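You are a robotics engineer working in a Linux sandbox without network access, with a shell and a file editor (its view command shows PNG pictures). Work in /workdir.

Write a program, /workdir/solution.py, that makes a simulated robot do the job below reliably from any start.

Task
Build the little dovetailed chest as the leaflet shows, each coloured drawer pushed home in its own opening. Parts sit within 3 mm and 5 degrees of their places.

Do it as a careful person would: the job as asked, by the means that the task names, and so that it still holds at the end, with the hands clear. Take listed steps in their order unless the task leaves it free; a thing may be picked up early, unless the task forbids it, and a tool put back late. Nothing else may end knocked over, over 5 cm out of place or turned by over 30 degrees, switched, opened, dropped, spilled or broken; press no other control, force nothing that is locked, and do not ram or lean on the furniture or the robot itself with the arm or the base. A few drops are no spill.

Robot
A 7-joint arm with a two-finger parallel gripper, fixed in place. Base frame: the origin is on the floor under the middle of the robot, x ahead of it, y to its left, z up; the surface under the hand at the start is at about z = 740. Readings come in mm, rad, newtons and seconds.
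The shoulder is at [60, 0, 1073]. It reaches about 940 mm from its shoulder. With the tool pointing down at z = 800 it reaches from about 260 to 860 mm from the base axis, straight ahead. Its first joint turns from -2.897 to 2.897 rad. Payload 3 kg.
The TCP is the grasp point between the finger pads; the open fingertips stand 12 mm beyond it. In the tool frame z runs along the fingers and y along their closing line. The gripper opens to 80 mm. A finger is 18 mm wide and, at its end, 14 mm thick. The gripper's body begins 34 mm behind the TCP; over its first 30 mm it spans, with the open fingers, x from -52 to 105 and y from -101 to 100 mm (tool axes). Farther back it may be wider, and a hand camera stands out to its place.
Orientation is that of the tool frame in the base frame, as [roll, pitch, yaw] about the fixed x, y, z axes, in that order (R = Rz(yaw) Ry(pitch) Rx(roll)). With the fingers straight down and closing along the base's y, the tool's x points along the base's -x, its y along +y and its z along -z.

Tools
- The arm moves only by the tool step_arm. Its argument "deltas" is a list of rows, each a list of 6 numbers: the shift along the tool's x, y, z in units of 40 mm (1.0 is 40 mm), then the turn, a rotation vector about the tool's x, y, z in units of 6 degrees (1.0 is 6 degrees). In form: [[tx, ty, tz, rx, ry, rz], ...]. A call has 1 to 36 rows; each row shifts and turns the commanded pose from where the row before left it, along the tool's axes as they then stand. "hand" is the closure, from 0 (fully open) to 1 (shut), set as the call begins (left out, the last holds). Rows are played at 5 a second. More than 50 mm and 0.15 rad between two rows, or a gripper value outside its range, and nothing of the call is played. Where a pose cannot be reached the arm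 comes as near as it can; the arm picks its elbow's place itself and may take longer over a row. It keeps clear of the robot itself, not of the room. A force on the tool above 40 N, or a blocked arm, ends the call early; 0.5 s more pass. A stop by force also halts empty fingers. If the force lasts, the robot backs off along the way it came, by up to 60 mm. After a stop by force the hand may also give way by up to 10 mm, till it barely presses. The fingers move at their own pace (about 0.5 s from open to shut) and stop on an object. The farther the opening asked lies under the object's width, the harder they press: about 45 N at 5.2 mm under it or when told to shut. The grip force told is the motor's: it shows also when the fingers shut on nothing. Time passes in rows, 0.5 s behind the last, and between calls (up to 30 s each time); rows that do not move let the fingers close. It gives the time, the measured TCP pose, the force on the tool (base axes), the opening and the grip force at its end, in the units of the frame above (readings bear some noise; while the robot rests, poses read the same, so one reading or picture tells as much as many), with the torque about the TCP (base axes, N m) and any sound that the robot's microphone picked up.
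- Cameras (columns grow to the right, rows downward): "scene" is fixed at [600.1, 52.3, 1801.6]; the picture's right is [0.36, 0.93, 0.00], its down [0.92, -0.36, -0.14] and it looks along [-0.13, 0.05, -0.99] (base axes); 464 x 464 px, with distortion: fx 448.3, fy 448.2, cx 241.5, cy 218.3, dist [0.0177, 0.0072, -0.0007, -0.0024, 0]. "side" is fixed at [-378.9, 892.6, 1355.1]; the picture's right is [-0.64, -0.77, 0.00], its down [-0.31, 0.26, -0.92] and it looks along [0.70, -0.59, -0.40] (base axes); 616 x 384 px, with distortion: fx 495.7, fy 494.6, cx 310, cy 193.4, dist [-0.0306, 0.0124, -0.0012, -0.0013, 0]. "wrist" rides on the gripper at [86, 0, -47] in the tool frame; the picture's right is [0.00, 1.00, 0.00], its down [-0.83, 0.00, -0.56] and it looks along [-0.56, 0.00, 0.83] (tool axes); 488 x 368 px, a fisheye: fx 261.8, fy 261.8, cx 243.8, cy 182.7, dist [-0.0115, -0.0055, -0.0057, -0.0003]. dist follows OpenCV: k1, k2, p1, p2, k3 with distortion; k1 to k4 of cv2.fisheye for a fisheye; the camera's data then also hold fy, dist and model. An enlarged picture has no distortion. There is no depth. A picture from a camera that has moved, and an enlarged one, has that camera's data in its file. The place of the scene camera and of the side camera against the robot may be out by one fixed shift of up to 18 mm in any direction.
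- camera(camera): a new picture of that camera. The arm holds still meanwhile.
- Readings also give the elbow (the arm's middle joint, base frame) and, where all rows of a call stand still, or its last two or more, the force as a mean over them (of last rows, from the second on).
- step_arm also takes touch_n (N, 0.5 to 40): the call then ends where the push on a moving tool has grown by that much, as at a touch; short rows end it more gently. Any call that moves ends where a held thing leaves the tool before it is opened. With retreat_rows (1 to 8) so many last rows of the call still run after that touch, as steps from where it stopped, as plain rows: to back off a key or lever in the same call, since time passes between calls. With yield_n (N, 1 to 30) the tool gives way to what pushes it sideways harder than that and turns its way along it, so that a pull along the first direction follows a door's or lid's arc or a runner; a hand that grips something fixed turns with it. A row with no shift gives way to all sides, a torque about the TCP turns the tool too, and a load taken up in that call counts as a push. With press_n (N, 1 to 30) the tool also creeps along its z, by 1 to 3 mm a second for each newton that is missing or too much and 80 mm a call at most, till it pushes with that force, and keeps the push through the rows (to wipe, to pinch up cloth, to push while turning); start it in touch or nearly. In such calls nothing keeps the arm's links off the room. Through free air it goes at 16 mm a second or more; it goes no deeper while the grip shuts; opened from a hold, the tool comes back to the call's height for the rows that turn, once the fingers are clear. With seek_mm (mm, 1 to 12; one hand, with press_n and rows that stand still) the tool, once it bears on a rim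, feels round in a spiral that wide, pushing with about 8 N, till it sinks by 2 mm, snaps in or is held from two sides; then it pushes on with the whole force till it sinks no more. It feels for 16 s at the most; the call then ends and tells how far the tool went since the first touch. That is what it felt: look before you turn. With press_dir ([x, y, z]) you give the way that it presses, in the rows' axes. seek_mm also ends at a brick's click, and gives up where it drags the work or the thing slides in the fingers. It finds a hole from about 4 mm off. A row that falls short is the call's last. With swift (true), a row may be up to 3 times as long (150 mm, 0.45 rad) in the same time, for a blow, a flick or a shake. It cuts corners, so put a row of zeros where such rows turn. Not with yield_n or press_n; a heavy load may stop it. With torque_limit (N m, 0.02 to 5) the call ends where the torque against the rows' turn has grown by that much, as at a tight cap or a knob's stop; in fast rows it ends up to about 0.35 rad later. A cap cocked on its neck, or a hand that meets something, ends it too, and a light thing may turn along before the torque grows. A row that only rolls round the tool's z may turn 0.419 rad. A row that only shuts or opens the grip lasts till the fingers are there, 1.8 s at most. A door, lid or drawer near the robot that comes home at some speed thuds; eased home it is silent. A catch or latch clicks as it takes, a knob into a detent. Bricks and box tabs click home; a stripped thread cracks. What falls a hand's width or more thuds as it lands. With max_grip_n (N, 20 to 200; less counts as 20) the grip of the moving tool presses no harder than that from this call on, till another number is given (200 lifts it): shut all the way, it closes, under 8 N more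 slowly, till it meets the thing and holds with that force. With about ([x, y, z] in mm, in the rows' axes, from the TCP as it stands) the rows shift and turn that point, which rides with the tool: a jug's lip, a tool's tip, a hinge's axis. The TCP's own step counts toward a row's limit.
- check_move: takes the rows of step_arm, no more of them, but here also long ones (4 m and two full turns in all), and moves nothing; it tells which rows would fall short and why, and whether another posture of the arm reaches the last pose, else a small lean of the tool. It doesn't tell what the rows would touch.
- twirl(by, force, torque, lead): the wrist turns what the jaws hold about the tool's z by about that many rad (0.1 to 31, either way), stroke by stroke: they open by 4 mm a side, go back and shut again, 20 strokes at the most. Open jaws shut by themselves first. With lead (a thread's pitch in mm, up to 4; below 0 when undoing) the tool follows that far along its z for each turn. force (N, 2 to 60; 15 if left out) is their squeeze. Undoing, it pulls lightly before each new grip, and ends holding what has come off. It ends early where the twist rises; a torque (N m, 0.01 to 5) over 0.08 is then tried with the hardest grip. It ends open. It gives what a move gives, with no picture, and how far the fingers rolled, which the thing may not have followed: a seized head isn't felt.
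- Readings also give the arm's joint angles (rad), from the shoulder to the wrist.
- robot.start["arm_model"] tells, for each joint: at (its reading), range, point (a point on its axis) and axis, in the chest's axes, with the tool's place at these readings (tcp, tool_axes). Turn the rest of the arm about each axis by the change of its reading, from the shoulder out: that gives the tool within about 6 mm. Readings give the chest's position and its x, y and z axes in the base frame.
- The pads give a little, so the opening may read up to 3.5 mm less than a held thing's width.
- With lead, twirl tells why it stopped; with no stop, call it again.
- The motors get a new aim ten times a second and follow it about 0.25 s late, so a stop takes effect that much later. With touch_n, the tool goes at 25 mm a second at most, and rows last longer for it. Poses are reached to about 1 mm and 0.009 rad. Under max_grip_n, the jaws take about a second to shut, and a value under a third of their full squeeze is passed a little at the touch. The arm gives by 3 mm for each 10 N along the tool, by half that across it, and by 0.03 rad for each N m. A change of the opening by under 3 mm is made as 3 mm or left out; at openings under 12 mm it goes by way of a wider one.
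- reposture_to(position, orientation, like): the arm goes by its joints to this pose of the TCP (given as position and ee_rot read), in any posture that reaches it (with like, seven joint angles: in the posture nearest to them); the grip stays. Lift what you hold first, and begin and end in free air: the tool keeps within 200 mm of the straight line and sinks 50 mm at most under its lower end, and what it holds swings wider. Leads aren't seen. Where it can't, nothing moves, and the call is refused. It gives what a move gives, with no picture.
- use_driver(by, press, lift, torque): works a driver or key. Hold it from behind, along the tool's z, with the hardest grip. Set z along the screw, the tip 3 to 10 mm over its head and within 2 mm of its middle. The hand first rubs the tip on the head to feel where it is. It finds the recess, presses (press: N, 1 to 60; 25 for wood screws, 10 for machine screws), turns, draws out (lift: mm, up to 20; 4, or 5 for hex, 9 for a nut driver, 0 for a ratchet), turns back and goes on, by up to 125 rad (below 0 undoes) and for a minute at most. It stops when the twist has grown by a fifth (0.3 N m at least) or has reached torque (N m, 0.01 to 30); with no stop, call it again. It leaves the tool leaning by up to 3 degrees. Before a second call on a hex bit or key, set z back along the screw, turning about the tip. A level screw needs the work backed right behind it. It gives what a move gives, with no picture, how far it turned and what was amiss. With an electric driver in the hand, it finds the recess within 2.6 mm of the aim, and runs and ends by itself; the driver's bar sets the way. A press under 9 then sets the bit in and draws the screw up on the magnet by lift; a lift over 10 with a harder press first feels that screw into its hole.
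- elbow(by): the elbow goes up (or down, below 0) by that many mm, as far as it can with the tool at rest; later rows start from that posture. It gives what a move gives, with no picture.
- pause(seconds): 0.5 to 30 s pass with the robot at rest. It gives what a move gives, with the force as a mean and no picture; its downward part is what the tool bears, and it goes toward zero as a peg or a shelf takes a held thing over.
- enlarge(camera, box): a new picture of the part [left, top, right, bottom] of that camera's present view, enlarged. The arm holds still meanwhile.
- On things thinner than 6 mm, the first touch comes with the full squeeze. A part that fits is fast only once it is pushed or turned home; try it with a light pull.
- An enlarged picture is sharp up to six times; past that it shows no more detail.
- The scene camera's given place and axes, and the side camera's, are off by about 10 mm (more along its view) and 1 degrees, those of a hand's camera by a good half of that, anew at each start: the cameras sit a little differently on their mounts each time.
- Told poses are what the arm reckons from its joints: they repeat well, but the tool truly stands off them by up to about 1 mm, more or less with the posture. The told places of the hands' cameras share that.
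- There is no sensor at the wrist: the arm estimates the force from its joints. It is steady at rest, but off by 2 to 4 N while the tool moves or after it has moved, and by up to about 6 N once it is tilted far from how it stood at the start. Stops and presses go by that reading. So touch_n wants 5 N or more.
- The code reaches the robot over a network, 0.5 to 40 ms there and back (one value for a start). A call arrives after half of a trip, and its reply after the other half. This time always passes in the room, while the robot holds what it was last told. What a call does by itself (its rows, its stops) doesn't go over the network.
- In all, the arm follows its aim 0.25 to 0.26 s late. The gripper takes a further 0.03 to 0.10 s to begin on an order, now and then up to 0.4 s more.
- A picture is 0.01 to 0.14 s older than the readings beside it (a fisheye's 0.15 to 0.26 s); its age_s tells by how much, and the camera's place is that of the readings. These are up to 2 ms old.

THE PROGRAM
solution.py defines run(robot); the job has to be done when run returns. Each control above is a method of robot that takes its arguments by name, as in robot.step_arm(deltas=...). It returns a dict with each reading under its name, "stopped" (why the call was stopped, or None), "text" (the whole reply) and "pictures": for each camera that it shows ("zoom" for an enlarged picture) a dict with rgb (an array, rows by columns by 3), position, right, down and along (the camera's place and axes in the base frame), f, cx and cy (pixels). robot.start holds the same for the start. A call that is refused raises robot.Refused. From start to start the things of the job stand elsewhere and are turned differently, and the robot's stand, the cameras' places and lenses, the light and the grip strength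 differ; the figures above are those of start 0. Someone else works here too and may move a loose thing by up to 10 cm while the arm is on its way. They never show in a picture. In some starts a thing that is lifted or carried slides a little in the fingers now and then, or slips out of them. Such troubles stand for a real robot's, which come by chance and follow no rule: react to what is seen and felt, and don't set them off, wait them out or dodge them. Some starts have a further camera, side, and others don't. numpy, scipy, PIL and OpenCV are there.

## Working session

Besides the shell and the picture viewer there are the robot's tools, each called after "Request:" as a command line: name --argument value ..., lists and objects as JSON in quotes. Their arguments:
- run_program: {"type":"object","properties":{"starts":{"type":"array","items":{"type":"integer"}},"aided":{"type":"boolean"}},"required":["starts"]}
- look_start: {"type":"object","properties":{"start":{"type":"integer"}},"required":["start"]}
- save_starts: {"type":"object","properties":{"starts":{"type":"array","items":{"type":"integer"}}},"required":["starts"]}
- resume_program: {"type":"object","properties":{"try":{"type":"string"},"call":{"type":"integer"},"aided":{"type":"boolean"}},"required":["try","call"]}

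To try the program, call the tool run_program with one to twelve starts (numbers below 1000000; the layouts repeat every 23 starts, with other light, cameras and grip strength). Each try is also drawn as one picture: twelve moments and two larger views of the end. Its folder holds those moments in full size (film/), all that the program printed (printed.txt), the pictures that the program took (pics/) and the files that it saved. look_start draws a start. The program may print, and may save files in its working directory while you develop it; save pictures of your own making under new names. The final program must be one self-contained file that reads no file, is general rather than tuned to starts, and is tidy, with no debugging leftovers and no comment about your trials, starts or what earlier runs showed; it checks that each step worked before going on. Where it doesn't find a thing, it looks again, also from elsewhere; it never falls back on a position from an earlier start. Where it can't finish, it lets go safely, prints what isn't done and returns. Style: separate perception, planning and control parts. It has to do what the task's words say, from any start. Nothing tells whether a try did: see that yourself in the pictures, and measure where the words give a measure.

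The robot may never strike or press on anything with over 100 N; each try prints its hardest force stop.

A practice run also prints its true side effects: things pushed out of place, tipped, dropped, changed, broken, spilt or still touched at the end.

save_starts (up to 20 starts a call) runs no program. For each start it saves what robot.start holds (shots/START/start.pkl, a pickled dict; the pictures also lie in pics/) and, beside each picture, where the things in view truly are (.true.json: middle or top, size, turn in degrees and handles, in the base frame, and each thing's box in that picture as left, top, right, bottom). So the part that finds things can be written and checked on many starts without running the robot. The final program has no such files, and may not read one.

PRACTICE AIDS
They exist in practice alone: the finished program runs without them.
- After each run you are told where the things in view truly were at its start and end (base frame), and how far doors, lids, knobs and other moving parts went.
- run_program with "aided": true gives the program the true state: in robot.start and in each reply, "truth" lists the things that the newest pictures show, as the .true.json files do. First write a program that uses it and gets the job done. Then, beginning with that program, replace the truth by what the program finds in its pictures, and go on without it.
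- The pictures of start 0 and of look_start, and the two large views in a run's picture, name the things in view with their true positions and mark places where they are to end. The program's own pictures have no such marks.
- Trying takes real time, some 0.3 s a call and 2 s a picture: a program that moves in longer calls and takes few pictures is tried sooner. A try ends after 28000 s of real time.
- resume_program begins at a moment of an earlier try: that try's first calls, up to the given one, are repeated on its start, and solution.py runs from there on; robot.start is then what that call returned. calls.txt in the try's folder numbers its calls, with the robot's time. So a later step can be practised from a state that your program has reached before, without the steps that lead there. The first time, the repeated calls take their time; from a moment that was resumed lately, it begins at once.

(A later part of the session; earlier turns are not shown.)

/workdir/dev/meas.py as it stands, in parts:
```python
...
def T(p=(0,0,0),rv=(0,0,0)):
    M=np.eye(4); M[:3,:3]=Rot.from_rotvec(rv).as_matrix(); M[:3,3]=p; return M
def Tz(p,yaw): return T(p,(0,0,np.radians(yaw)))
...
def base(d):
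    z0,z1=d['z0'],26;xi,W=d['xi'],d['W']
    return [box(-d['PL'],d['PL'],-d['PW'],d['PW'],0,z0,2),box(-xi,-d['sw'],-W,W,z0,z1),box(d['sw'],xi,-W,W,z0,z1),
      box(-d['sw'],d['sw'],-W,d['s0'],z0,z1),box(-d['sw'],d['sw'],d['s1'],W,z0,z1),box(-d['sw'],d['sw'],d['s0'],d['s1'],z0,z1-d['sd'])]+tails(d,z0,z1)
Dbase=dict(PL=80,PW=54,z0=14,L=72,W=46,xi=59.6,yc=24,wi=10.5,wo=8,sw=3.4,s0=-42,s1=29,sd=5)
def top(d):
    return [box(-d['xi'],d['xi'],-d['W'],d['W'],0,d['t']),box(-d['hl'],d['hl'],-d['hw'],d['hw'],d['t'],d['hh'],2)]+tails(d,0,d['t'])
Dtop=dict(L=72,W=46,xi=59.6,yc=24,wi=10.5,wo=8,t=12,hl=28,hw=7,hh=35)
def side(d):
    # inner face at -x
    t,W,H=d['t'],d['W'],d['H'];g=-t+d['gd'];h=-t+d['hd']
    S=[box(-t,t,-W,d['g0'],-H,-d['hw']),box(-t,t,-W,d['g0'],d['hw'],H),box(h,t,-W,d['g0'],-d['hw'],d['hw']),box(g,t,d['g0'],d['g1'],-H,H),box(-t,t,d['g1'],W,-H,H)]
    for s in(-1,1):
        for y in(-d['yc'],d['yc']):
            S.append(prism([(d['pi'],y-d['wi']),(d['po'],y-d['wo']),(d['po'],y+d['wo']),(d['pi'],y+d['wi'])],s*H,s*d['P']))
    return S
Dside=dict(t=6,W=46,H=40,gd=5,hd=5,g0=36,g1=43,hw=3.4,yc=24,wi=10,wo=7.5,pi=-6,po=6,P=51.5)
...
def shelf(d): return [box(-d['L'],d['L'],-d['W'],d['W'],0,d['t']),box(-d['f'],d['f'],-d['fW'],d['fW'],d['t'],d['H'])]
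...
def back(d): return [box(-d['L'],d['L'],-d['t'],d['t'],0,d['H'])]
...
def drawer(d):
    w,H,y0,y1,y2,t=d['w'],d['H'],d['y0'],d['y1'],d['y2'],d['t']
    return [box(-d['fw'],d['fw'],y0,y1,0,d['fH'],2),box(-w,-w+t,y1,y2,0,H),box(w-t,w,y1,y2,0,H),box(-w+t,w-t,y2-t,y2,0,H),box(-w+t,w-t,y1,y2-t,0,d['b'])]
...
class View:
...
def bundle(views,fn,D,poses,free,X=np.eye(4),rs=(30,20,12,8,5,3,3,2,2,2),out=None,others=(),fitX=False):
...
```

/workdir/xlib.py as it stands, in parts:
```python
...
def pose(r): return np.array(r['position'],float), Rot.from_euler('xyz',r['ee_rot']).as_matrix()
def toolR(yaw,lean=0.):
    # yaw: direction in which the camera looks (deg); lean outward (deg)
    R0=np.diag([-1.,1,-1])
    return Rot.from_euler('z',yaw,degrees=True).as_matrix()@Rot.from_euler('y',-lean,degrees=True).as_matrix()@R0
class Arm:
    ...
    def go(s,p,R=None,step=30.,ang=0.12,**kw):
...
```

View /workdir/v/a.png

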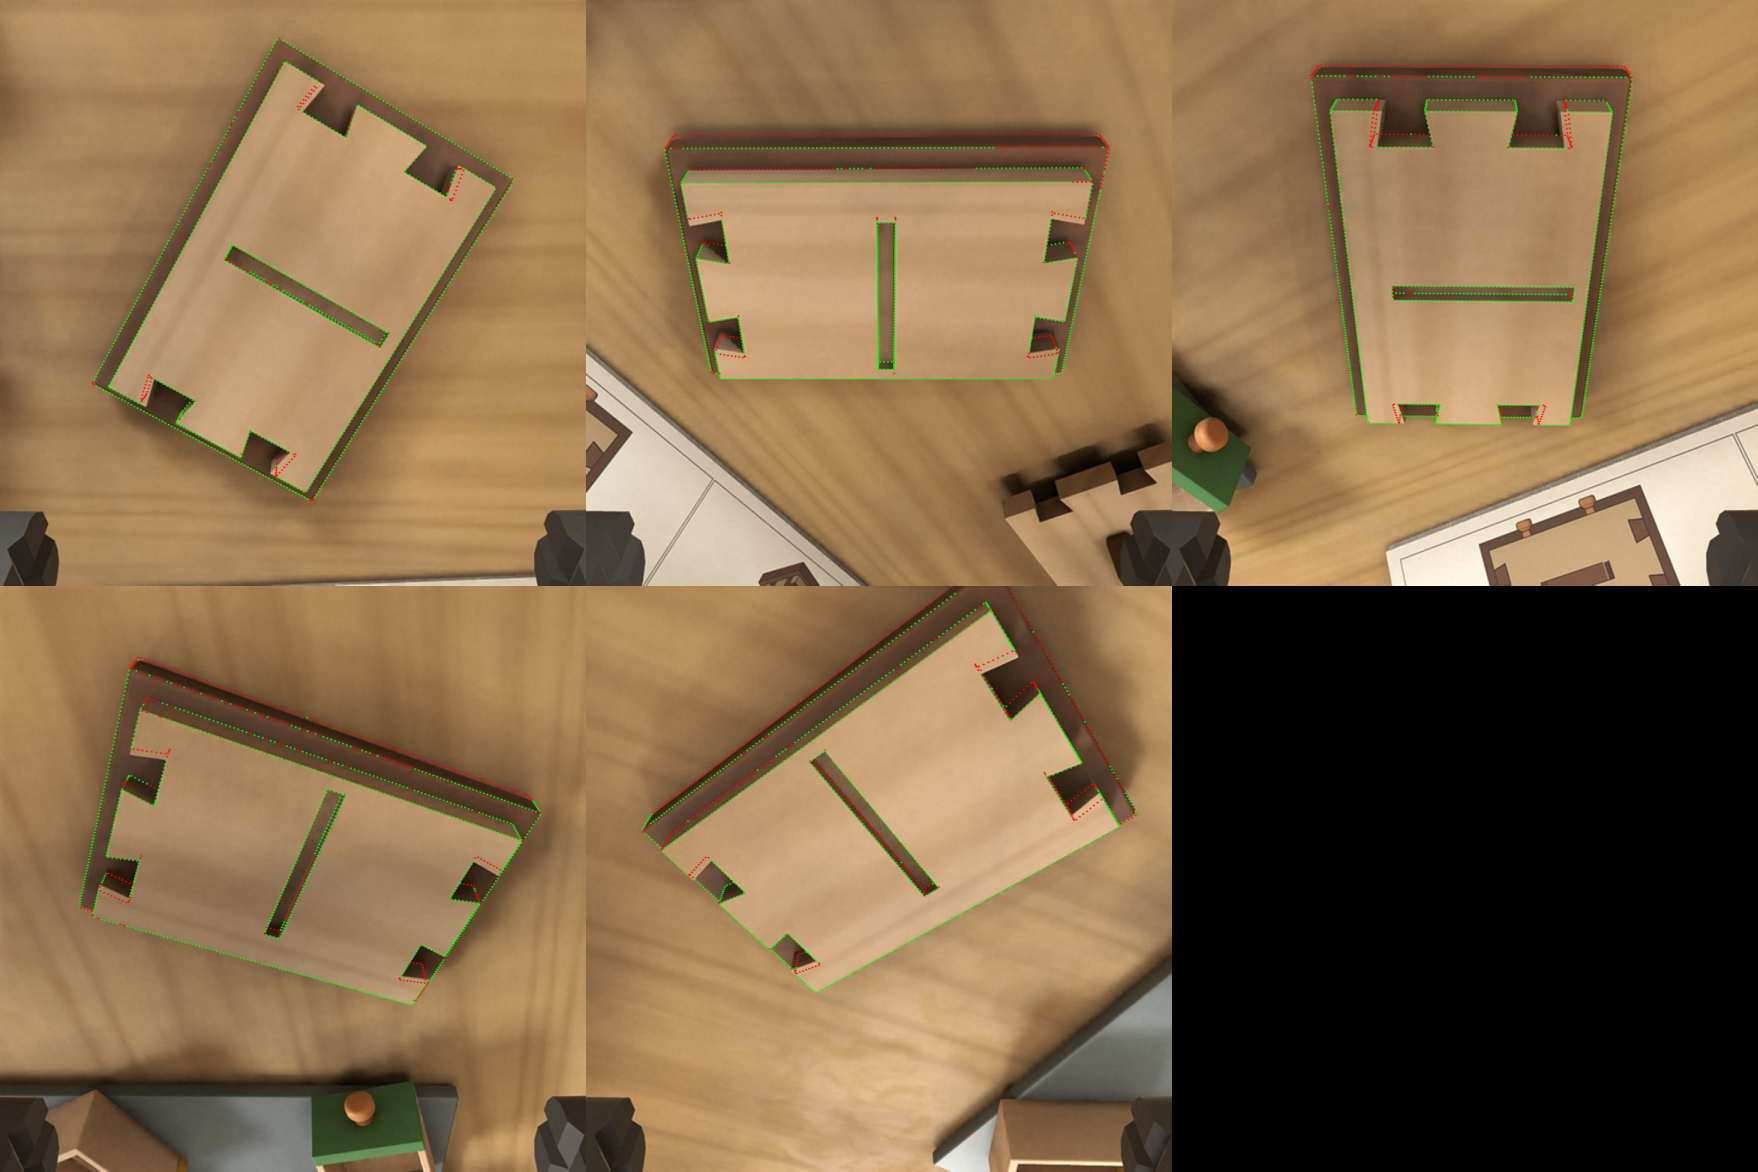

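```bash
cd /workdir/dev; cat > m2.py <<'E'
from meas import *
R6='/workdir/runs/006_start0/pics/%03d_zoom.png'
rs=(20,20,12,12,8,8,5,5,5,3,3,2,2,2)
Dbase.update(yc=22,wi=9.3,wo=7,s0=-40.5,s1=30.5)
V=[View(f'/workdir/runs/005_start0/pics/{n:03d}_zoom.png') for n in(17,21,24,28,31)]
D,P,X=bundle(V,base,Dbase,[Tz([590,64,740],150)],[k for k in Dbase if k not in('L',)],fitX=True,out='/workdir/v/a.png',rs=(30,30)+rs)
np.save('X0.npy',X)
Dtop.update(yc=22,wi=9.3,wo=7)
print('top');bundle([View(R6%n) for n in(64,70,73,77)],top,Dtop,[Tz([564,293,751],-90)],[k for k in Dtop if k!='L'],X=X,out='/workdir/v/top.png',rs=rs)
Dside.update(yc=22,wi=9,wo=6.6)
print('side');bundle([View(R6%n) for n in(6,9,13,16,20,23)],side,Dside,[Tz([576,407,802.5],-104),Tz([592,469,802.5],-104)@T(rv=(0,np.pi,0))],[k for k in Dside if k!='W'],X=X,out='/workdir/v/side.png',rs=rs)
print('div');bundle([View(R6%n) for n in(29,33,36)],divider,Ddiv,[Tz([376,349,751],-104)],[k for k in Ddiv],X=X,out='/workdir/v/div.png',rs=rs)
print('shelf');bundle([View(R6%n) for n in(40,43,47,53)],shelf,Dshelf,[Tz([386,478,751],25)],[k for k in Dshelf],X=X,out='/workdir/v/shelf.png',rs=rs)
print('back');bundle([View(R6%n) for n in(57,60,64-0)][:2]+[View(R6%n) for n in(16,47)],back,Dback,[Tz([491,444,751],-104)],[k for k in Dback],X=X,out='/workdir/v/back.png',rs=rs)
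print('drawer');bundle([View(R6%n) for n in(89,93,96,100)],drawer,Ddrawer,[Tz([449,-117,751],22)],[k for k in Ddrawer if k!='y2'],X=X,out='/workdir/v/drawer.png',rs=rs)
E
sed -i 's/(64,70,73,77)/(70,73,77,83)/; s/(57,60,64-0)\]\[:2\]+\[View(R6%n) for n in(16,47)\]/(57,60,64)]/' m2.py; python3 m2.py
```

```text
rms 0.28 4591 {'PL': 79.79, 'PW': 53.82, 'z0': 13.64, 'L': 72.0, 'W': 45.99, 'xi': 59.73, 'yc': 22.06, 'wi': 9.41, 'wo': 6.99, 'sw': 3.38, 's0': -40.51, 's1': 30.2, 'sd': 4.91}
 pose [590.12  63.55 739.89] [ -0.17   0.2  149.9 ]
 dx [-0.23 -2.67 -5.77] [-0.57 -0.42 -0.1 ] dv [[0.29, 0.09, -0.16], [0.16, -0.11, -0.43], [0.05, 0.07, 0.24], [-0.1, 0.27, 0.7], [-0.4, -0.32, -0.37]]
top
rms 0.21 2532 {'L': 72.0, 'W': 45.97, 'xi': 59.71, 'yc': 22.04, 'wi': 9.41, 'wo': 6.95, 't': 11.5, 'hl': 28.05, 'hw': 6.8, 'hh': 33.2}
 pose [564.66 292.94 751.17] [ 8.000e-02  1.100e-01 -8.937e+01]
 dx [-0.01 -0.07 -0.03] [ 0.02 -0.02 -0.01] dv [[0.01, -0.22, 0.01], [-0.11, -0.07, 0.09], [0.16, -0.04, -0.19], [-0.15, -0.1, -0.12]]
side
rms 0.29 5425 {'t': 5.89, 'W': 46.0, 'H': 39.99, 'gd': 4.94, 'hd': 5.64, 'g0': 35.88, 'g1': 42.59, 'hw': 3.9, 'yc': 22.09, 'wi': 8.82, 'wo': 6.37, 'pi': -5.96, 'po': 5.89, 'P': 51.72}
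 pose [577.34 406.16 801.9 ] [   0.14    0.19 -103.78]
 pose [592.64 468.56 802.01] [ 1.7988e+02 -1.5000e-01  7.6250e+01]
 dx [ 0.04 -0.14 -0.15] [ 0.05 -0.02 -0.01] dv [[0.34, 0.13, 0.34], [0.2, -0.17, 0.01], [0.06, -0.33, -0.23], [-0.09, -0.54, -0.24], [-0.04, 0.11, -0.08], [-0.24, -0.1, -0.71]]
div
rms 0.24 561 {'t': 2.96, 'W': 40.49, 'z0': 5.5, 'H': 41.86, 'y0': -37.05, 'y1': 33.75}
 pose [375.85 347.84 750.4 ] [   0.11   -1.   -103.76]
 dx [ 0.   -0.02  0.  ] [ 0.01  0.   -0.  ] dv [[0.12, -0.13, -0.09], [-0.11, -0.1, 0.09], [-0.01, 0.11, 0.0]]
shelf
rms 0.22 2047 {'L': 64.38, 'W': 40.75, 't': 5.03, 'f': 2.78, 'fW': 40.7, 'H': 41.65}
 pose [386.6  478.21 751.47] [ 0.12 -0.13 25.38]
 dx [ 0.03 -0.03 -0.  ] [ 0.03 -0.   -0.01] dv [[0.01, -0.18, -0.22], [0.01, -0.09, 0.19], [0.16, 0.13, 0.04], [0.01, -0.06, -0.01]]
back
rms 0.21 1001 {'L': 64.21, 't': 2.89, 'H': 78.63}
 pose [491.42 443.43 751.33] [ 5.000e-02  7.000e-02 -1.038e+02]
 dx [ 0.01 -0.03 -0.  ] [ 0.01 -0.01 -0.  ] dv [[0.01, -0.14, -0.25], [-0.04, -0.08, 0.1], [0.1, 0.03, 0.15]]
drawer
rms 0.3 1857 {'w': 27.84, 'fw': 27.73, 'H': 34.61, 'fH': 34.94, 'y0': -33.35, 'y1': -25.58, 'y2': 48.0, 't': 3.83, 'b': 2.47}
 pose [ 448.61 -117.31  751.79] [ 0.05 -0.38 22.57]
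 dx [ 0.1   0.03 -0.  ] [ 0.02  0.01 -0.01] dv [[0.29, 0.26, 0.08], [0.0, -0.13, -0.4], [0.07, 0.08, 0.23], [0.23, -0.01, 0.09]]
```

View /workdir/v/side.png

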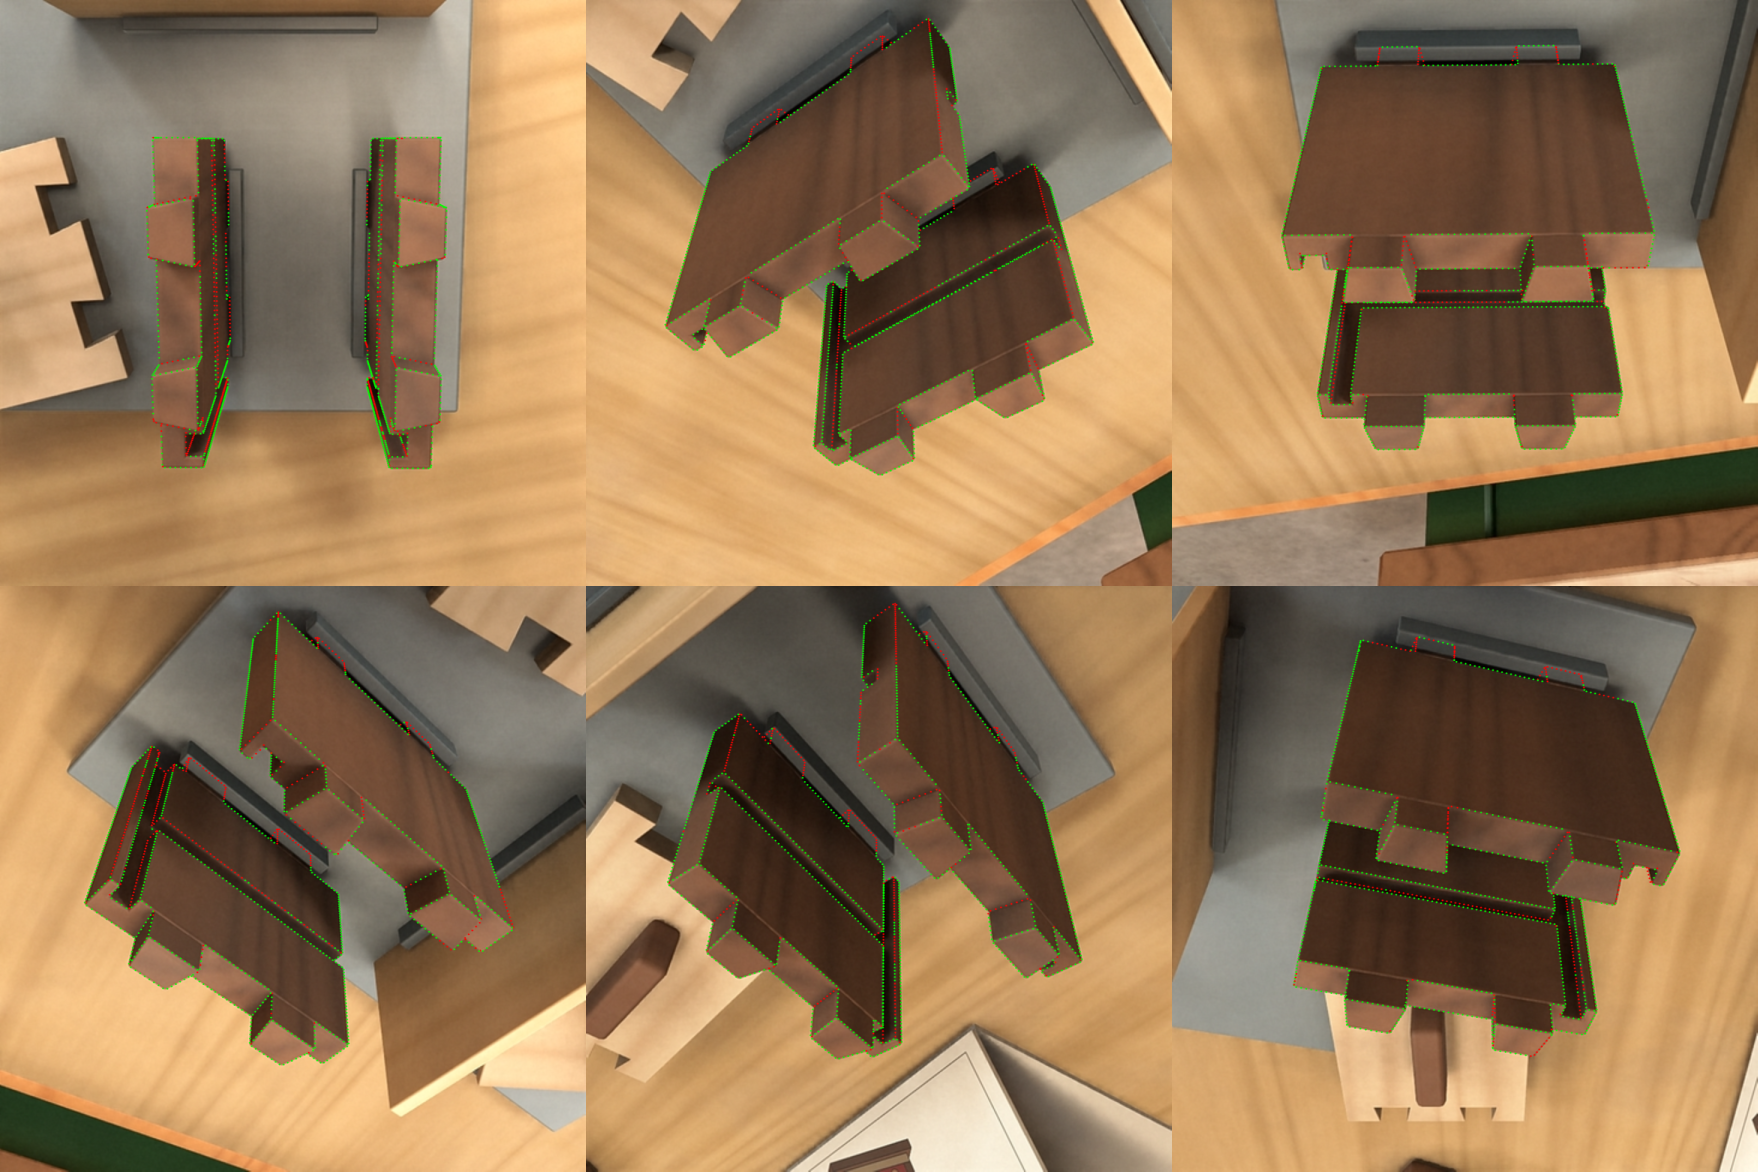

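```bash
cd /workdir; cat xlib.py > solution.py; cat >> solution.py <<'E'
def run(robot):
    a=Arm(robot)
    R=toolR(10)
    a.go([590,64,900],R)
    def rep(tag,p,R):
        pm,Rm=pose(a.r);print(tag,'err',(pm-p).round(2),np.degrees(Rot.from_matrix(Rm@R.T).as_rotvec()).round(2),a.r['contact_force'],a.r['t'])
    print('--- closed loop')
    for tgt in ([590,64,860],[560,100,850],[520,30,845]):
        tgt=np.array(tgt,float);a.go(tgt+[0,0,10],R);a.go(tgt,R,step=3)
        for i in range(3):
            a.r=robot.step_arm(deltas=[[0]*6]*3);rep('wait',tgt,R)
        for i in range(4):
            pm,Rm=pose(a.r);a.go(a.p+(tgt-pm),Rot.from_matrix(R@Rm.T).as_matrix()@a.R);rep('corr',tgt,R)
    print('--- dither')
    for tgt in ([590,64,860],[560,100,850],[520,30,845]):
        tgt=np.array(tgt,float);a.go(tgt+[0,0,10],R);a.go(tgt,R,step=3)
        for amp in (1.0,2.0):
            pts=[np.zeros(3)]+[amp*(1-k/12)*np.array([np.cos(k*2.1),np.sin(k*2.1),.5*np.cos(k*np.pi)]) for k in range(13)]
            a.r=robot.step_arm(deltas=[list(R.T@(pts[k+1]-pts[k])/40)+[0,0,0] for k in range(13)]);rep('dither',tgt,R)
    print('--- slow descent')
    tgt=np.array([590,64,840.]);a.go(tgt,R)
    for i in range(12): a.go(a.p-[0,0,1.5],R,step=.5)
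    print('--- small steps')
    for d in ([.25,0,0],[-.25,0,0],[0,.25,0],[0,-.25,0]):
        for i in range(8): a.go(a.p+d,R)
    print('--- twist')
    R=toolR(60)
    a.go([590,64,800],R);robot.enlarge(camera='wrist',box=[60,0,428,368])
    a.go([590,64,783],R);a.go([590,64,770],R,step=2,touch_n=6)
    a.r=robot.step_arm(deltas=[[0]*6]*3+[[0,0,0,0,0,.5]]*20,press_n=8);print(a.r['text']);a.p,a.R=pose(a.r)
    a.go(a.p+[0,0,100]);r=robot.camera(camera='scene');print([t for t in r['truth'] if t['name']=='chest base'])
    a.go(a.p,hand=1);robot.enlarge(camera='wrist',box=[170,200,320,350])
    a.go(a.p,hand=.5);robot.enlarge(camera='wrist',box=[140,160,350,368])
E
```

```text
(no output)
```

Request:
run_program --starts '[0]' --aided true

```text
start 0: the program ran to its end; ended at 103 s after 96 calls; force stops 0; side effects: none; picture: runs/007_start0/film.png
truly, at the start (base frame, mm): chest base middle [590.0, 64.0, 753.0], turned 150.0 degrees; chest side middle [592.0, 469.0, 803.0], turned 76.0 degrees; chest side middle [576.0, 407.0, 803.0], turned -104.0 degrees; chest back panel middle [491.0, 444.0, 791.0], turned -104.0 degrees; chest divider middle [376.0, 349.0, 772.0], turned -104.0 degrees; chest shelf middle [386.0, 478.0, 772.0], turned 25.0 degrees; chest top middle [564.0, 293.0, 768.0], turned -90.0 degrees; red brad drawer middle [617.0, -244.0, 769.0], turned 167.0 degrees; yellow brad drawer middle [449.0, -117.0, 769.0], turned 22.0 degrees; blue brad drawer middle [463.0, -297.0, 766.0], turned -112.0 degrees; green brad drawer middle [601.0, -120.0, 769.0], turned -175.0 degrees; drawer board middle [499.0, -184.0, 745.0], turned -100.0 degrees; carcase board middle [482.0, 400.0, 751.0], turned -104.0 degrees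; chest leaflet middle [827.0, 134.0, 873.0], turned -88.0 degrees
truly, at the end (base frame, mm): chest base middle [587.0, 62.0, 753.0], turned 148.0 degrees; chest side middle [592.0, 469.0, 803.0], turned 76.0 degrees; chest side middle [576.0, 407.0, 803.0], turned -104.0 degrees; chest back panel middle [491.0, 444.0, 791.0], turned -104.0 degrees; chest divider middle [376.0, 349.0, 772.0], turned -104.0 degrees; chest shelf middle [386.0, 478.0, 772.0], turned 25.0 degrees; chest top middle [564.0, 293.0, 768.0], turned -90.0 degrees; red brad drawer middle [617.0, -244.0, 769.0], turned 167.0 degrees; yellow brad drawer middle [449.0, -117.0, 769.0], turned 22.0 degrees; blue brad drawer middle [463.0, -297.0, 766.0], turned -112.0 degrees; green brad drawer middle [601.0, -120.0, 769.0], turned -175.0 degrees; chest leaflet middle [827.0, 134.0, 873.0], turned -88.0 degrees; drawer board middle [499.0, -184.0, 745.0], turned -100.0 degrees; carcase board middle [482.0, 400.0, 751.0], turned -104.0 degrees
t 83.7 real 0.6
go [590.  66. 822.] err [-0.7 -0.7  0.5] [ 0.07  0.13 -0.17] F [-0.3, 0.9, 0.0] gap 80.0 0.0 None t 84.5 real 0.4
go [590.    65.75 822.  ] err [-0.7  -0.45  0.5 ] [ 0.07  0.13 -0.17] F [-0.1, 0.6, -0.3] gap 80.0 0.1 None t 85.2 real 0.4
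go [590.   65.5 822. ] err [-0.7 -0.2  0.5] [ 0.18  0.15 -0.17] F [-0.1, 0.7, -0.3] gap 80.0 0.0 None t 85.9 real 0.4
go [590.    65.25 822.  ] err [-0.7   0.05  0.5 ] [ 0.07  0.13 -0.17] F [0.0, 0.7, -0.4] gap 80.0 0.2 None t 86.6 real 0.5
go [590.  65. 822.] err [-0.7  0.3  0.5] [ 0.07  0.13 -0.17] F [-0.3, 0.8, -0.3] gap 80.0 0.0 None t 87.3 real 0.5
go [590.    64.75 822.  ] err [-0.7   0.55  0.5 ] [ 0.07  0.13 -0.17] F [-0.1, 0.7, -0.2] gap 80.0 0.1 None t 88.0 real 0.5
go [590.   64.5 822. ] err [-0.2 -0.7  0.4] [ 0.18  0.15 -0.17] F [-0.3, 1.0, -0.6] gap 80.0 0.1 None t 88.7 real 0.5
go [590.    64.25 822.  ] err [-0.2  -0.45  0.4 ] [ 0.07  0.13 -0.17] F [-0.4, 1.0, -0.4] gap 80.0 0.0 None t 89.4 real 0.7
go [590.  64. 822.] err [-0.2 -0.2  0.4] [ 0.07  0.13 -0.17] F [-0.3, 1.1, -0.3] gap 80.0 0.0 None t 90.1 real 0.5
--- twist
go [590.  64. 800.] err [-0.2 -0.6 -0.3] [0.14 0.02 0.19] F [0.0, 1.1, -0.7] gap 80.0 0.1 None t 92.2 real 1.5
go [590.  64. 783.] err [-0.3 -0.3 -0.5] [0.2  0.12 0.08] F [-0.7, 0.9, -0.6] gap 80.0 0.0 None t 93.0 real 0.5
go [590.  64. 770.] err [-0.3 -0.2  8.8] [0.14 0.02 0.08] F [-0.6, 1.0, -0.5] gap 80.0 0.0 stopped in row 5: the force on the tool changed by as much as was asked; the commanded pose now lies on the row's line, as far along as the tool got t 94.6 real 1.3
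t: 99.7
position: [590.5, 63.5, 778.6]
ee_rot: [-3.141, 0.003, -3.14]
contact_force: [-0.3, -0.2, 10.2]
ft_torque: [0.04, 0.06, 0.1]
finger_gap: 80.0
finger_force: 0.1
joint angles: [0.208, 0.506, -0.077, 2.25, 0.098, 0.386, 0.049]
elbow: [282.0, 40.0, 1310.1]
joints allow a turn about the tool's z of: [2.618, -4.538]
chest position: [-0.2, 0.1, 1072.9]
chest axes: [[1.0, 0.0, 0.0002], [0.0, 1.0, 0.0], [-0.0002, 0.0, 1.0]]
go [590.5  63.5 878.6] err [-1.1  0.2 -3.8] [-0.06  0.17 -0.13] F [0.3, 0.6, 0.0] gap 80.0 0.0 None t 101.0 real 1.0
[{'name': 'chest base', 'centre': [587.0, 62.0, 753.0], 'size': [160.0, 108.0, 26.0], 'yaw': 148.0, 'tilt': 0, 'foot_top_z': [740.0, 766.0]}]
go [590.5  63.5 878.6] err [-1.   0.3 -3.8] [-0.06  0.29 -0.13] F [0.3, 0.5, 0.0] gap 0.0 33.5 None t 102.1 real 0.6
go [590.5  63.5 878.6] err [-1.   0.3 -3.8] [-0.06  0.29 -0.13] F [0.0, 0.5, 0.2] gap 40.0 0.0 None t 103.0 real 0.5
```

```bash
cd /workdir; cat $(ls -d runs/* | tail -1)/printed.txt | sed 's/gap 80.0//; s/None//; s/real.*//' | grep -v '^go.*corr' | cut -c1-150
```

```text
go [590.  64. 900.] err [ 0.2  0.1 -0.5] [-0.22  0.08 -0.23] F [0.1, 1.0, -0.4]  0.2  t 1.9 
--- closed loop
go [590.  64. 870.] err [-0.3  0.4 -0.2] [-0.28  0.07 -0.23] F [0.5, 0.2, -0.1]  0.1  t 2.6 
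go [590.  64. 860.] err [-0.2  0.1 -0.3] [-0.26 -0.05 -0.23] F [0.5, 0.4, -0.1]  0.1  t 4.0 
wait err [-0.3  0.1 -0.1] [-0.26 -0.05 -0.23] [0.4, 0.3, -0.1] 5.1
wait err [-0.3  0.1 -0.1] [-0.26 -0.05 -0.23] [0.5, 0.5, -0.1] 6.2
wait err [-0.3  0.1 -0.1] [-0.26 -0.05 -0.23] [0.6, 0.6, -0.1] 7.3
go [590.3  63.9 860.1] err [-0.7  0.1 -0.2] [-0.03 -0.18  0.18] F [0.3, 0.2, 0.1]  0.1  t 8.0 
corr err [-0.4  0.  -0.1] [ 0.23 -0.13  0.4 ] [0.3, 0.2, 0.1] 8.0
go [590.7  63.9 860.2] err [ 0.1 -0.1 -0.3] [-0.15  0.32 -0.05] F [0.2, 0.3, 0.1]  0.0  t 8.7 
corr err [ 0.8 -0.2 -0.1] [-0.12  0.5  -0.23] [0.2, 0.3, 0.1] 8.7
go [589.9  64.1 860.3] err [-0.4 -0.1 -0.4] [-0.03  0.17 -0.16] F [0.2, 0.4, 0.0]  0.1  t 9.4 
corr err [-0.5  0.  -0.1] [ 0.12 -0.15 -0.11] [0.2, 0.4, 0.0] 9.4
go [590.4  64.1 860.4] err [-0.8 -0.1 -0.6] [ 0.09  0.02 -0.38] F [0.0, 0.6, 0.1]  0.0  t 10.1 
corr err [-0.4  0.  -0.2] [ 0.12 -0.15 -0.23] [0.0, 0.6, 0.1] 10.1
go [560. 100. 860.] err [-0.7  0.  -0.3] [-0.32 -0.06 -0.23] F [-0.2, 1.0, -0.4]  0.1  t 11.1 
go [560. 100. 850.] err [-0.4 -0.1 -0.6] [-0.2  -0.04 -0.23] F [-0.7, 0.8, 0.0]  0.0  t 12.4 
wait err [-0.4 -0.1 -0.4] [-0.2  -0.04 -0.23] [-0.5, 0.8, 0.0] 13.5
wait err [-0.4 -0.1 -0.4] [-0.2  -0.04 -0.23] [-0.6, 0.8, -0.2] 14.6
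wait err [-0.5 -0.1 -0.4] [-0.2  -0.04 -0.23] [-0.8, 0.9, 0.0] 15.7
go [560.5 100.1 850.4] err [-0.1 -0.4 -0.7] [ 0.03 -0.17  0.06] F [-0.8, 1.3, 0.2]  0.1  t 16.4 
corr err [ 0.4 -0.3 -0.3] [ 0.23 -0.13  0.29] [-0.8, 1.3, 0.2] 16.4
go [560.1 100.4 850.7] err [ 0.4 -0.3  0.5] [-0.17 -0.2  -0.16] F [-0.7, 1.2, 0.1]  0.0  t 17.1 
corr err [0.5 0.1 1.2] [-0.2  -0.04 -0.23] [-0.7, 1.2, 0.1] 17.1
go [559.6 100.3 849.5] err [-0.5  0.1 -0.7] [-0.17  0.32  0.13] F [-0.2, 0.5, 0.1]  0.2  t 17.8 
corr err [-0.9  0.4 -1.2] [-0.    0.52  0.29] [-0.2, 0.5, 0.1] 17.8
go [560.5  99.9 850.7] err [-0.3 -0.2 -0.2] [ 0.08  0.07 -0.1 ] F [0.0, 0.8, -0.6]  0.1  t 18.5 
corr err [ 0.2 -0.3  0.5] [ 0.25 -0.25 -0.23] [0.0, 0.8, -0.6] 18.5
go [520.  30. 855.] err [-1.3  0.  -0.6] [-0.11 -0.25 -0.11] F [-1.2, -0.1, 0.3]  0.0  t 19.6 
go [520.  30. 845.] err [ 0.  -0.1 -0.2] [-0.18 -0.15 -0.11] F [-1.1, -0.1, -0.8]  0.0  t 21.0 
wait err [-0.1 -0.1 -0.1] [-0.18 -0.15 -0.11] [-1.3, -0.1, -0.8] 22.1
wait err [-0.1 -0.1 -0.1] [-0.18 -0.15 -0.11] [-1.3, -0.1, -1.0] 23.2
wait err [-0.1 -0.1 -0.1] [-0.18 -0.15 -0.11] [-1.3, -0.2, -0.7] 24.3
go [520.1  30.1 845.1] err [ 0.1 -0.3 -0.1] [-0.15  0.21 -0.22] F [-0.7, 0.2, -0.5]  0.2  t 25.0 
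corr err [ 0.2 -0.2  0. ] [ 0.03  0.35 -0.11] [-0.7, 0.2, -0.5] 25.0
go [519.9  30.3 845.1] err [-0.7  0.1 -0.7] [0.07 0.13 0.07] F [-1.1, 0.6, 0.1]  0.1  t 25.7 
corr err [-0.8  0.4 -0.6] [ 0.22 -0.08  0.29] [-1.1, 0.6, 0.1] 25.7
go [520.7  29.9 845.7] err [-0.4  0.1  0. ] [ 0.29  0.05 -0.16] F [-1.1, 0.6, -0.3]  0.1  t 26.4 
corr err [0.3 0.  0.7] [ 0.22 -0.08 -0.23] [-1.1, 0.6, -0.3] 26.4
go [520.4  29.9 845. ] err [-0.3 -0.3 -0.5] [0.   0.18 0.13] F [-1.3, 0.5, -0.4]  0.1  t 27.2 
corr err [ 0.1 -0.4 -0.5] [-0.29  0.12  0.29] [-1.3, 0.5, -0.4] 27.2
--- dither
go [590.  64. 870.] err [ 0.2 -0.2  0.1] [ 0.05  0.24 -0.17] F [0.0, 0.2, -1.0]  0.2  t 28.3 
go [590.  64. 860.] err [-0.2  0.  -0.1] [ 0.07  0.13 -0.17] F [0.2, 0.9, -0.2]  0.1  t 29.6 
dither err [-0.2 -0.4 -0.2] [ 0.07  0.13 -0.17] [0.0, -0.1, 0.6] 32.7
dither err [ 0.   0.4 -0.4] [ 0.07  0.13 -0.17] [-0.3, 0.0, -0.9] 35.8
go [560. 100. 860.] err [-0.1 -0.4  0.5] [ 0.09  0.02 -0.23] F [0.0, 1.2, -0.4]  0.0  t 36.7 
go [560. 100. 850.] err [-0.1 -0.2 -0.1] [ 0.18  0.15 -0.23] F [0.0, 0.9, 0.2]  0.0  t 38.0 
dither err [-0.1 -0.1  0. ] [ 0.18  0.15 -0.23] [0.6, 0.7, -0.4] 41.1
dither err [0.1 0.5 0.1] [ 0.18  0.15 -0.23] [-0.6, 0.6, -1.0] 44.3
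go [520.  30. 855.] err [-0.4  0.   0.1] [ 0.2   0.04 -0.23] F [-0.5, 2.3, -0.7]  0.0  t 45.4 
go [520.  30. 845.] err [-0.2 -0.3  0.2] [ 0.07  0.13 -0.23] F [-0.7, 1.2, 0.0]  0.1  t 46.7 
dither err [-0.1 -0.2  0.3] [ 0.07  0.13 -0.23] [-1.0, 1.0, 0.1] 49.8
dither err [0.  0.2 0. ] [ 0.07  0.13 -0.23] [-1.0, 1.4, -1.0] 52.9
--- slow descent
go [590.  64. 840.] err [0.  0.7 0.5] [ 0.05  0.24 -0.17] F [0.0, 0.8, -0.2]  0.0  t 54.0 
go [590.   64.  838.5] err [-0.7  0.7  0.5] [ 0.07  0.13 -0.17] F [0.1, 0.9, -0.8]  0.0  t 55.1 
go [590.  64. 837.] err [0.5 0.3 0.2] [ 0.07  0.13 -0.17] F [-0.1, 0.6, -1.2]  0.2  t 56.2 
go [590.   64.  835.5] err [0.3 0.3 0.6] [ 0.07  0.13 -0.17] F [-0.5, 0.4, -1.4]  0.1  t 57.3 
go [590.  64. 834.] err [-0.7  0.4  0. ] [ 0.07  0.13 -0.17] F [-0.4, 1.0, -0.8]  0.1  t 58.5 
go [590.   64.  832.5] err [-0.7  0.7  0.6] [ 0.07  0.13 -0.17] F [-0.5, 0.7, -0.4]  0.1  t 59.6 
go [590.  64. 831.] err [-0.5  0.6 -0.4] [ 0.07  0.13 -0.17] F [-0.1, 0.9, -0.6]  0.0  t 60.7 
go [590.   64.  829.5] err [-0.5  0.7  0.4] [ 0.07  0.13 -0.17] F [-0.1, 0.7, -0.3]  0.1  t 61.8 
go [590.  64. 828.] err [-0.6  0.4 -0.3] [ 0.07  0.13 -0.17] F [-0.1, 0.3, -0.5]  0.0  t 62.9 
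go [590.   64.  826.5] err [-0.6  0.5  0.4] [ 0.07  0.13 -0.17] F [0.0, 0.3, -0.3]  0.1  t 64.0 
go [590.  64. 825.] err [ 0.4  0.  -0.2] [ 0.18  0.15 -0.17] F [0.0, 0.4, 0.1]  0.0  t 65.1 
go [590.   64.  823.5] err [-0.2  0.1 -0.2] [ 0.07  0.13 -0.17] F [-0.1, 0.4, -0.1]  0.0  t 66.2 
go [590.  64. 822.] err [-0.1  0.   0.3] [ 0.07  0.13 -0.17] F [-0.1, 0.4, -0.1]  0.0  t 67.3 
--- small steps
go [590.25  64.   822.  ] err [-0.45  0.    0.4 ] [ 0.07  0.13 -0.17] F [0.2, 0.6, 0.0]  0.1  t 68.1 
go [590.5  64.  822. ] err [-0.7  0.   0.4] [ 0.07  0.13 -0.17] F [0.0, 0.5, 0.0]  0.2  t 68.8 
go [590.75  64.   822.  ] err [-0.95  0.    0.4 ] [ 0.07  0.13 -0.17] F [0.0, 0.5, -0.3]  0.0  t 69.5 
go [591.  64. 822.] err [-1.2  0.   0.4] [ 0.07  0.13 -0.17] F [0.2, 0.8, -0.2]  0.1  t 70.2 
go [591.25  64.   822.  ] err [-0.25 -0.4   0.3 ] [ 0.18  0.15 -0.17] F [-0.2, 0.6, 0.2]  0.0  t 70.9 
go [591.5  64.  822. ] err [-0.5 -0.4  0.4] [ 0.07  0.13 -0.17] F [-0.2, 0.7, -0.1]  0.0  t 71.6 
go [591.75  64.   822.  ] err [-0.75 -0.4   0.4 ] [ 0.07  0.13 -0.17] F [-0.2, 0.7, 0.0]  0.0  t 72.3 
go [592.  64. 822.] err [-1.   0.8  0.4] [ 0.07  0.13 -0.17] F [-0.4, 0.8, -0.1]  0.1  t 73.0 
go [591.75  64.   822.  ] err [-0.75  0.7   0.4 ] [ 0.07  0.13 -0.17] F [-0.5, 0.4, -0.2]  0.1  t 73.8 
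go [591.5  64.  822. ] err [-0.4  0.8  0.4] [ 0.07  0.13 -0.17] F [-0.2, 0.6, 0.1]  0.1  t 74.5 
go [591.25  64.   822.  ] err [-0.15  0.7   0.4 ] [ 0.07  0.13 -0.17] F [-0.3, 0.3, 0.0]  0.0  t 75.2 
go [591.  64. 822.] err [-0.2 -0.4  0.7] [ 0.18  0.15 -0.17] F [-0.1, 0.7, -0.2]  0.1  t 75.9 
go [590.75  64.   822.  ] err [ 0.05 -0.3   0.7 ] [ 0.07  0.13 -0.17] F [-0.2, 0.7, -0.3]  0.0  t 76.6 
go [590.5  64.  822. ] err [-0.7  0.2  0.5] [ 0.07  0.13 -0.17] F [0.1, 0.7, -0.3]  0.0  t 77.3 
go [590.25  64.   822.  ] err [-0.35  0.1   0.5 ] [ 0.07  0.13 -0.17] F [-0.1, 0.6, -0.4]  0.1  t 78.0 
go [590.  64. 822.] err [-0.1  0.1  0.5] [ 0.07  0.13 -0.17] F [0.0, 0.7, -0.2]  0.0  t 78.8 
go [590.    64.25 822.  ] err [-0.1  -0.15  0.5 ] [ 0.07  0.13 -0.17] F [0.0, 0.6, -0.3]  0.1  t 79.5 
go [590.   64.5 822. ] err [-0.1 -0.4  0.5] [ 0.07  0.13 -0.17] F [0.1, 0.7, -0.3]  0.1  t 80.2 
go [590.    64.75 822.  ] err [-0.1  -0.65  0.5 ] [ 0.07  0.13 -0.17] F [0.3, 0.9, -0.4]  0.0  t 80.9 
go [590.  65. 822.] err [-0.1 -0.9  0.5] [ 0.07  0.13 -0.17] F [0.0, 0.4, -0.4]  0.1  t 81.6 
go [590.    65.25 822.  ] err [-0.7   0.15  0.5 ] [ 0.07  0.13 -0.17] F [0.0, 0.5, -0.2]  0.0  t 82.3 
go [590.   65.5 822. ] err [-0.7 -0.2  0.5] [ 0.07  0.13 -0.17] F [0.0, 0.6, -0.2]  0.0  t 83.0 
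go [590.    65.75 822.  ] err [-0.7  -0.45  0.5 ] [ 0.07  0.13 -0.17] F [-0.2, 0.6, -0.2]  0.0  t 83.7 
go [590.  66. 822.] err [-0.7 -0.7  0.5] [ 0.07  0.13 -0.17] F [-0.3, 0.9, 0.0]  0.0  t 84.5 
go [590.    65.75 822.  ] err [-0.7  -0.45  0.5 ] [ 0.07  0.13 -0.17] F [-0.1, 0.6, -0.3]  0.1  t 85.2 
go [590.   65.5 822. ] err [-0.7 -0.2  0.5] [ 0.18  0.15 -0.17] F [-0.1, 0.7, -0.3]  0.0  t 85.9 
go [590.    65.25 822.  ] err [-0.7   0.05  0.5 ] [ 0.07  0.13 -0.17] F [0.0, 0.7, -0.4]  0.2  t 86.6 
go [590.  65. 822.] err [-0.7  0.3  0.5] [ 0.07  0.13 -0.17] F [-0.3, 0.8, -0.3]  0.0  t 87.3 
go [590.    64.75 822.  ] err [-0.7   0.55  0.5 ] [ 0.07  0.13 -0.17] F [-0.1, 0.7, -0.2]  0.1  t 88.0 
go [590.   64.5 822. ] err [-0.2 -0.7  0.4] [ 0.18  0.15 -0.17] F [-0.3, 1.0, -0.6]  0.1  t 88.7 
go [590.    64.25 822.  ] err [-0.2  -0.45  0.4 ] [ 0.07  0.13 -0.17] F [-0.4, 1.0, -0.4]  0.0  t 89.4 
go [590.  64. 822.] err [-0.2 -0.2  0.4] [ 0.07  0.13 -0.17] F [-0.3, 1.1, -0.3]  0.0  t 90.1 
--- twist
go [590.  64. 800.] err [-0.2 -0.6 -0.3] [0.14 0.02 0.19] F [0.0, 1.1, -0.7]  0.1  t 92.2 
go [590.  64. 783.] err [-0.3 -0.3 -0.5] [0.2  0.12 0.08] F [-0.7, 0.9, -0.6]  0.0  t 93.0 
go [590.  64. 770.] err [-0.3 -0.2  8.8] [0.14 0.02 0.08] F [-0.6, 1.0, -0.5]  0.0 stopped in row 5: the force on the tool changed by as much as was a
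t: 99.7
position: [590.5, 63.5, 778.6]
ee_rot: [-3.141, 0.003, -3.14]
contact_force: [-0.3, -0.2, 10.2]
ft_torque: [0.04, 0.06, 0.1]
finger_gap: 80.0
finger_force: 0.1
joint angles: [0.208, 0.506, -0.077, 2.25, 0.098, 0.386, 0.049]
elbow: [282.0, 40.0, 1310.1]
joints allow a turn about the tool's z of: [2.618, -4.538]
chest position: [-0.2, 0.1, 1072.9]
chest axes: [[1.0, 0.0, 0.0002], [0.0, 1.0, 0.0], [-0.0002, 0.0, 1.0]]
go [590.5  63.5 878.6] err [-1.1  0.2 -3.8] [-0.06  0.17 -0.13] F [0.3, 0.6, 0.0]  0.0  t 101.0 
[{'name': 'chest base', 'centre': [587.0, 62.0, 753.0], 'size': [160.0, 108.0, 26.0], 'yaw': 148.0, 'tilt': 0, 'foot_top_z': [740.0, 766.0]}]
go [590.5  63.5 878.6] err [-1.   0.3 -3.8] [-0.06  0.29 -0.13] F [0.3, 0.5, 0.0] gap 0.0 33.5  t 102.1 
go [590.5  63.5 878.6] err [-1.   0.3 -3.8] [-0.06  0.29 -0.13] F [0.0, 0.5, 0.2] gap 40.0 0.0  t 103.0 
```

```bash
cd /workdir
cat xlib.py > solution.py; cat >> solution.py <<'E'
def run(robot):
    import io,contextlib
    a=Arm(robot)
    R=toolR(10)
    def path(pts):
        rows=[]
        for p,Rk in pts:
            rows+=a.rows(np.array(p,float),Rk,40,.14); a.p,a.R=np.array(p,float),Rk
        a.r=robot.step_arm(deltas=rows)
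        pm,Rm=pose(a.r);return np.r_[pm-a.p,np.degrees(Rot.from_matrix(Rm@a.R.T).as_rotvec())].round(2)
    a.go([590,64,900],R)
    for st,n in ((1.2,1),(1.5,1),(2.5,1),(4,1),(2.5,3)):
        a.go([590,64,900],R)
        print('descent',st,n)
        E=np.array([path([(a.p-[0,0,st*(k+1)],R) for k in range(n)]) for i in range(10)]);print(E.T)
    for name,off,dy in (('up',[0,0,6],0),('diag',[-3,-3,6],1.5),('diag2',[-3,-3,6],-1.5)):
        print('repeat',name);E=[]
        for k in range(10):
            t=np.array([590+.13*k,64-.17*k,850]);Rk=toolR(10+.05*k)
            E.append(path([(t+off,toolR(10+.05*k+dy)),(t+[0,0,3],Rk),(t,Rk)]))
        print(np.array(E).T)
    robot.step_arm(deltas=[[0]*6],hand=1)
    print(a.r['joint angles'])
E
```

```text
(no output)
```

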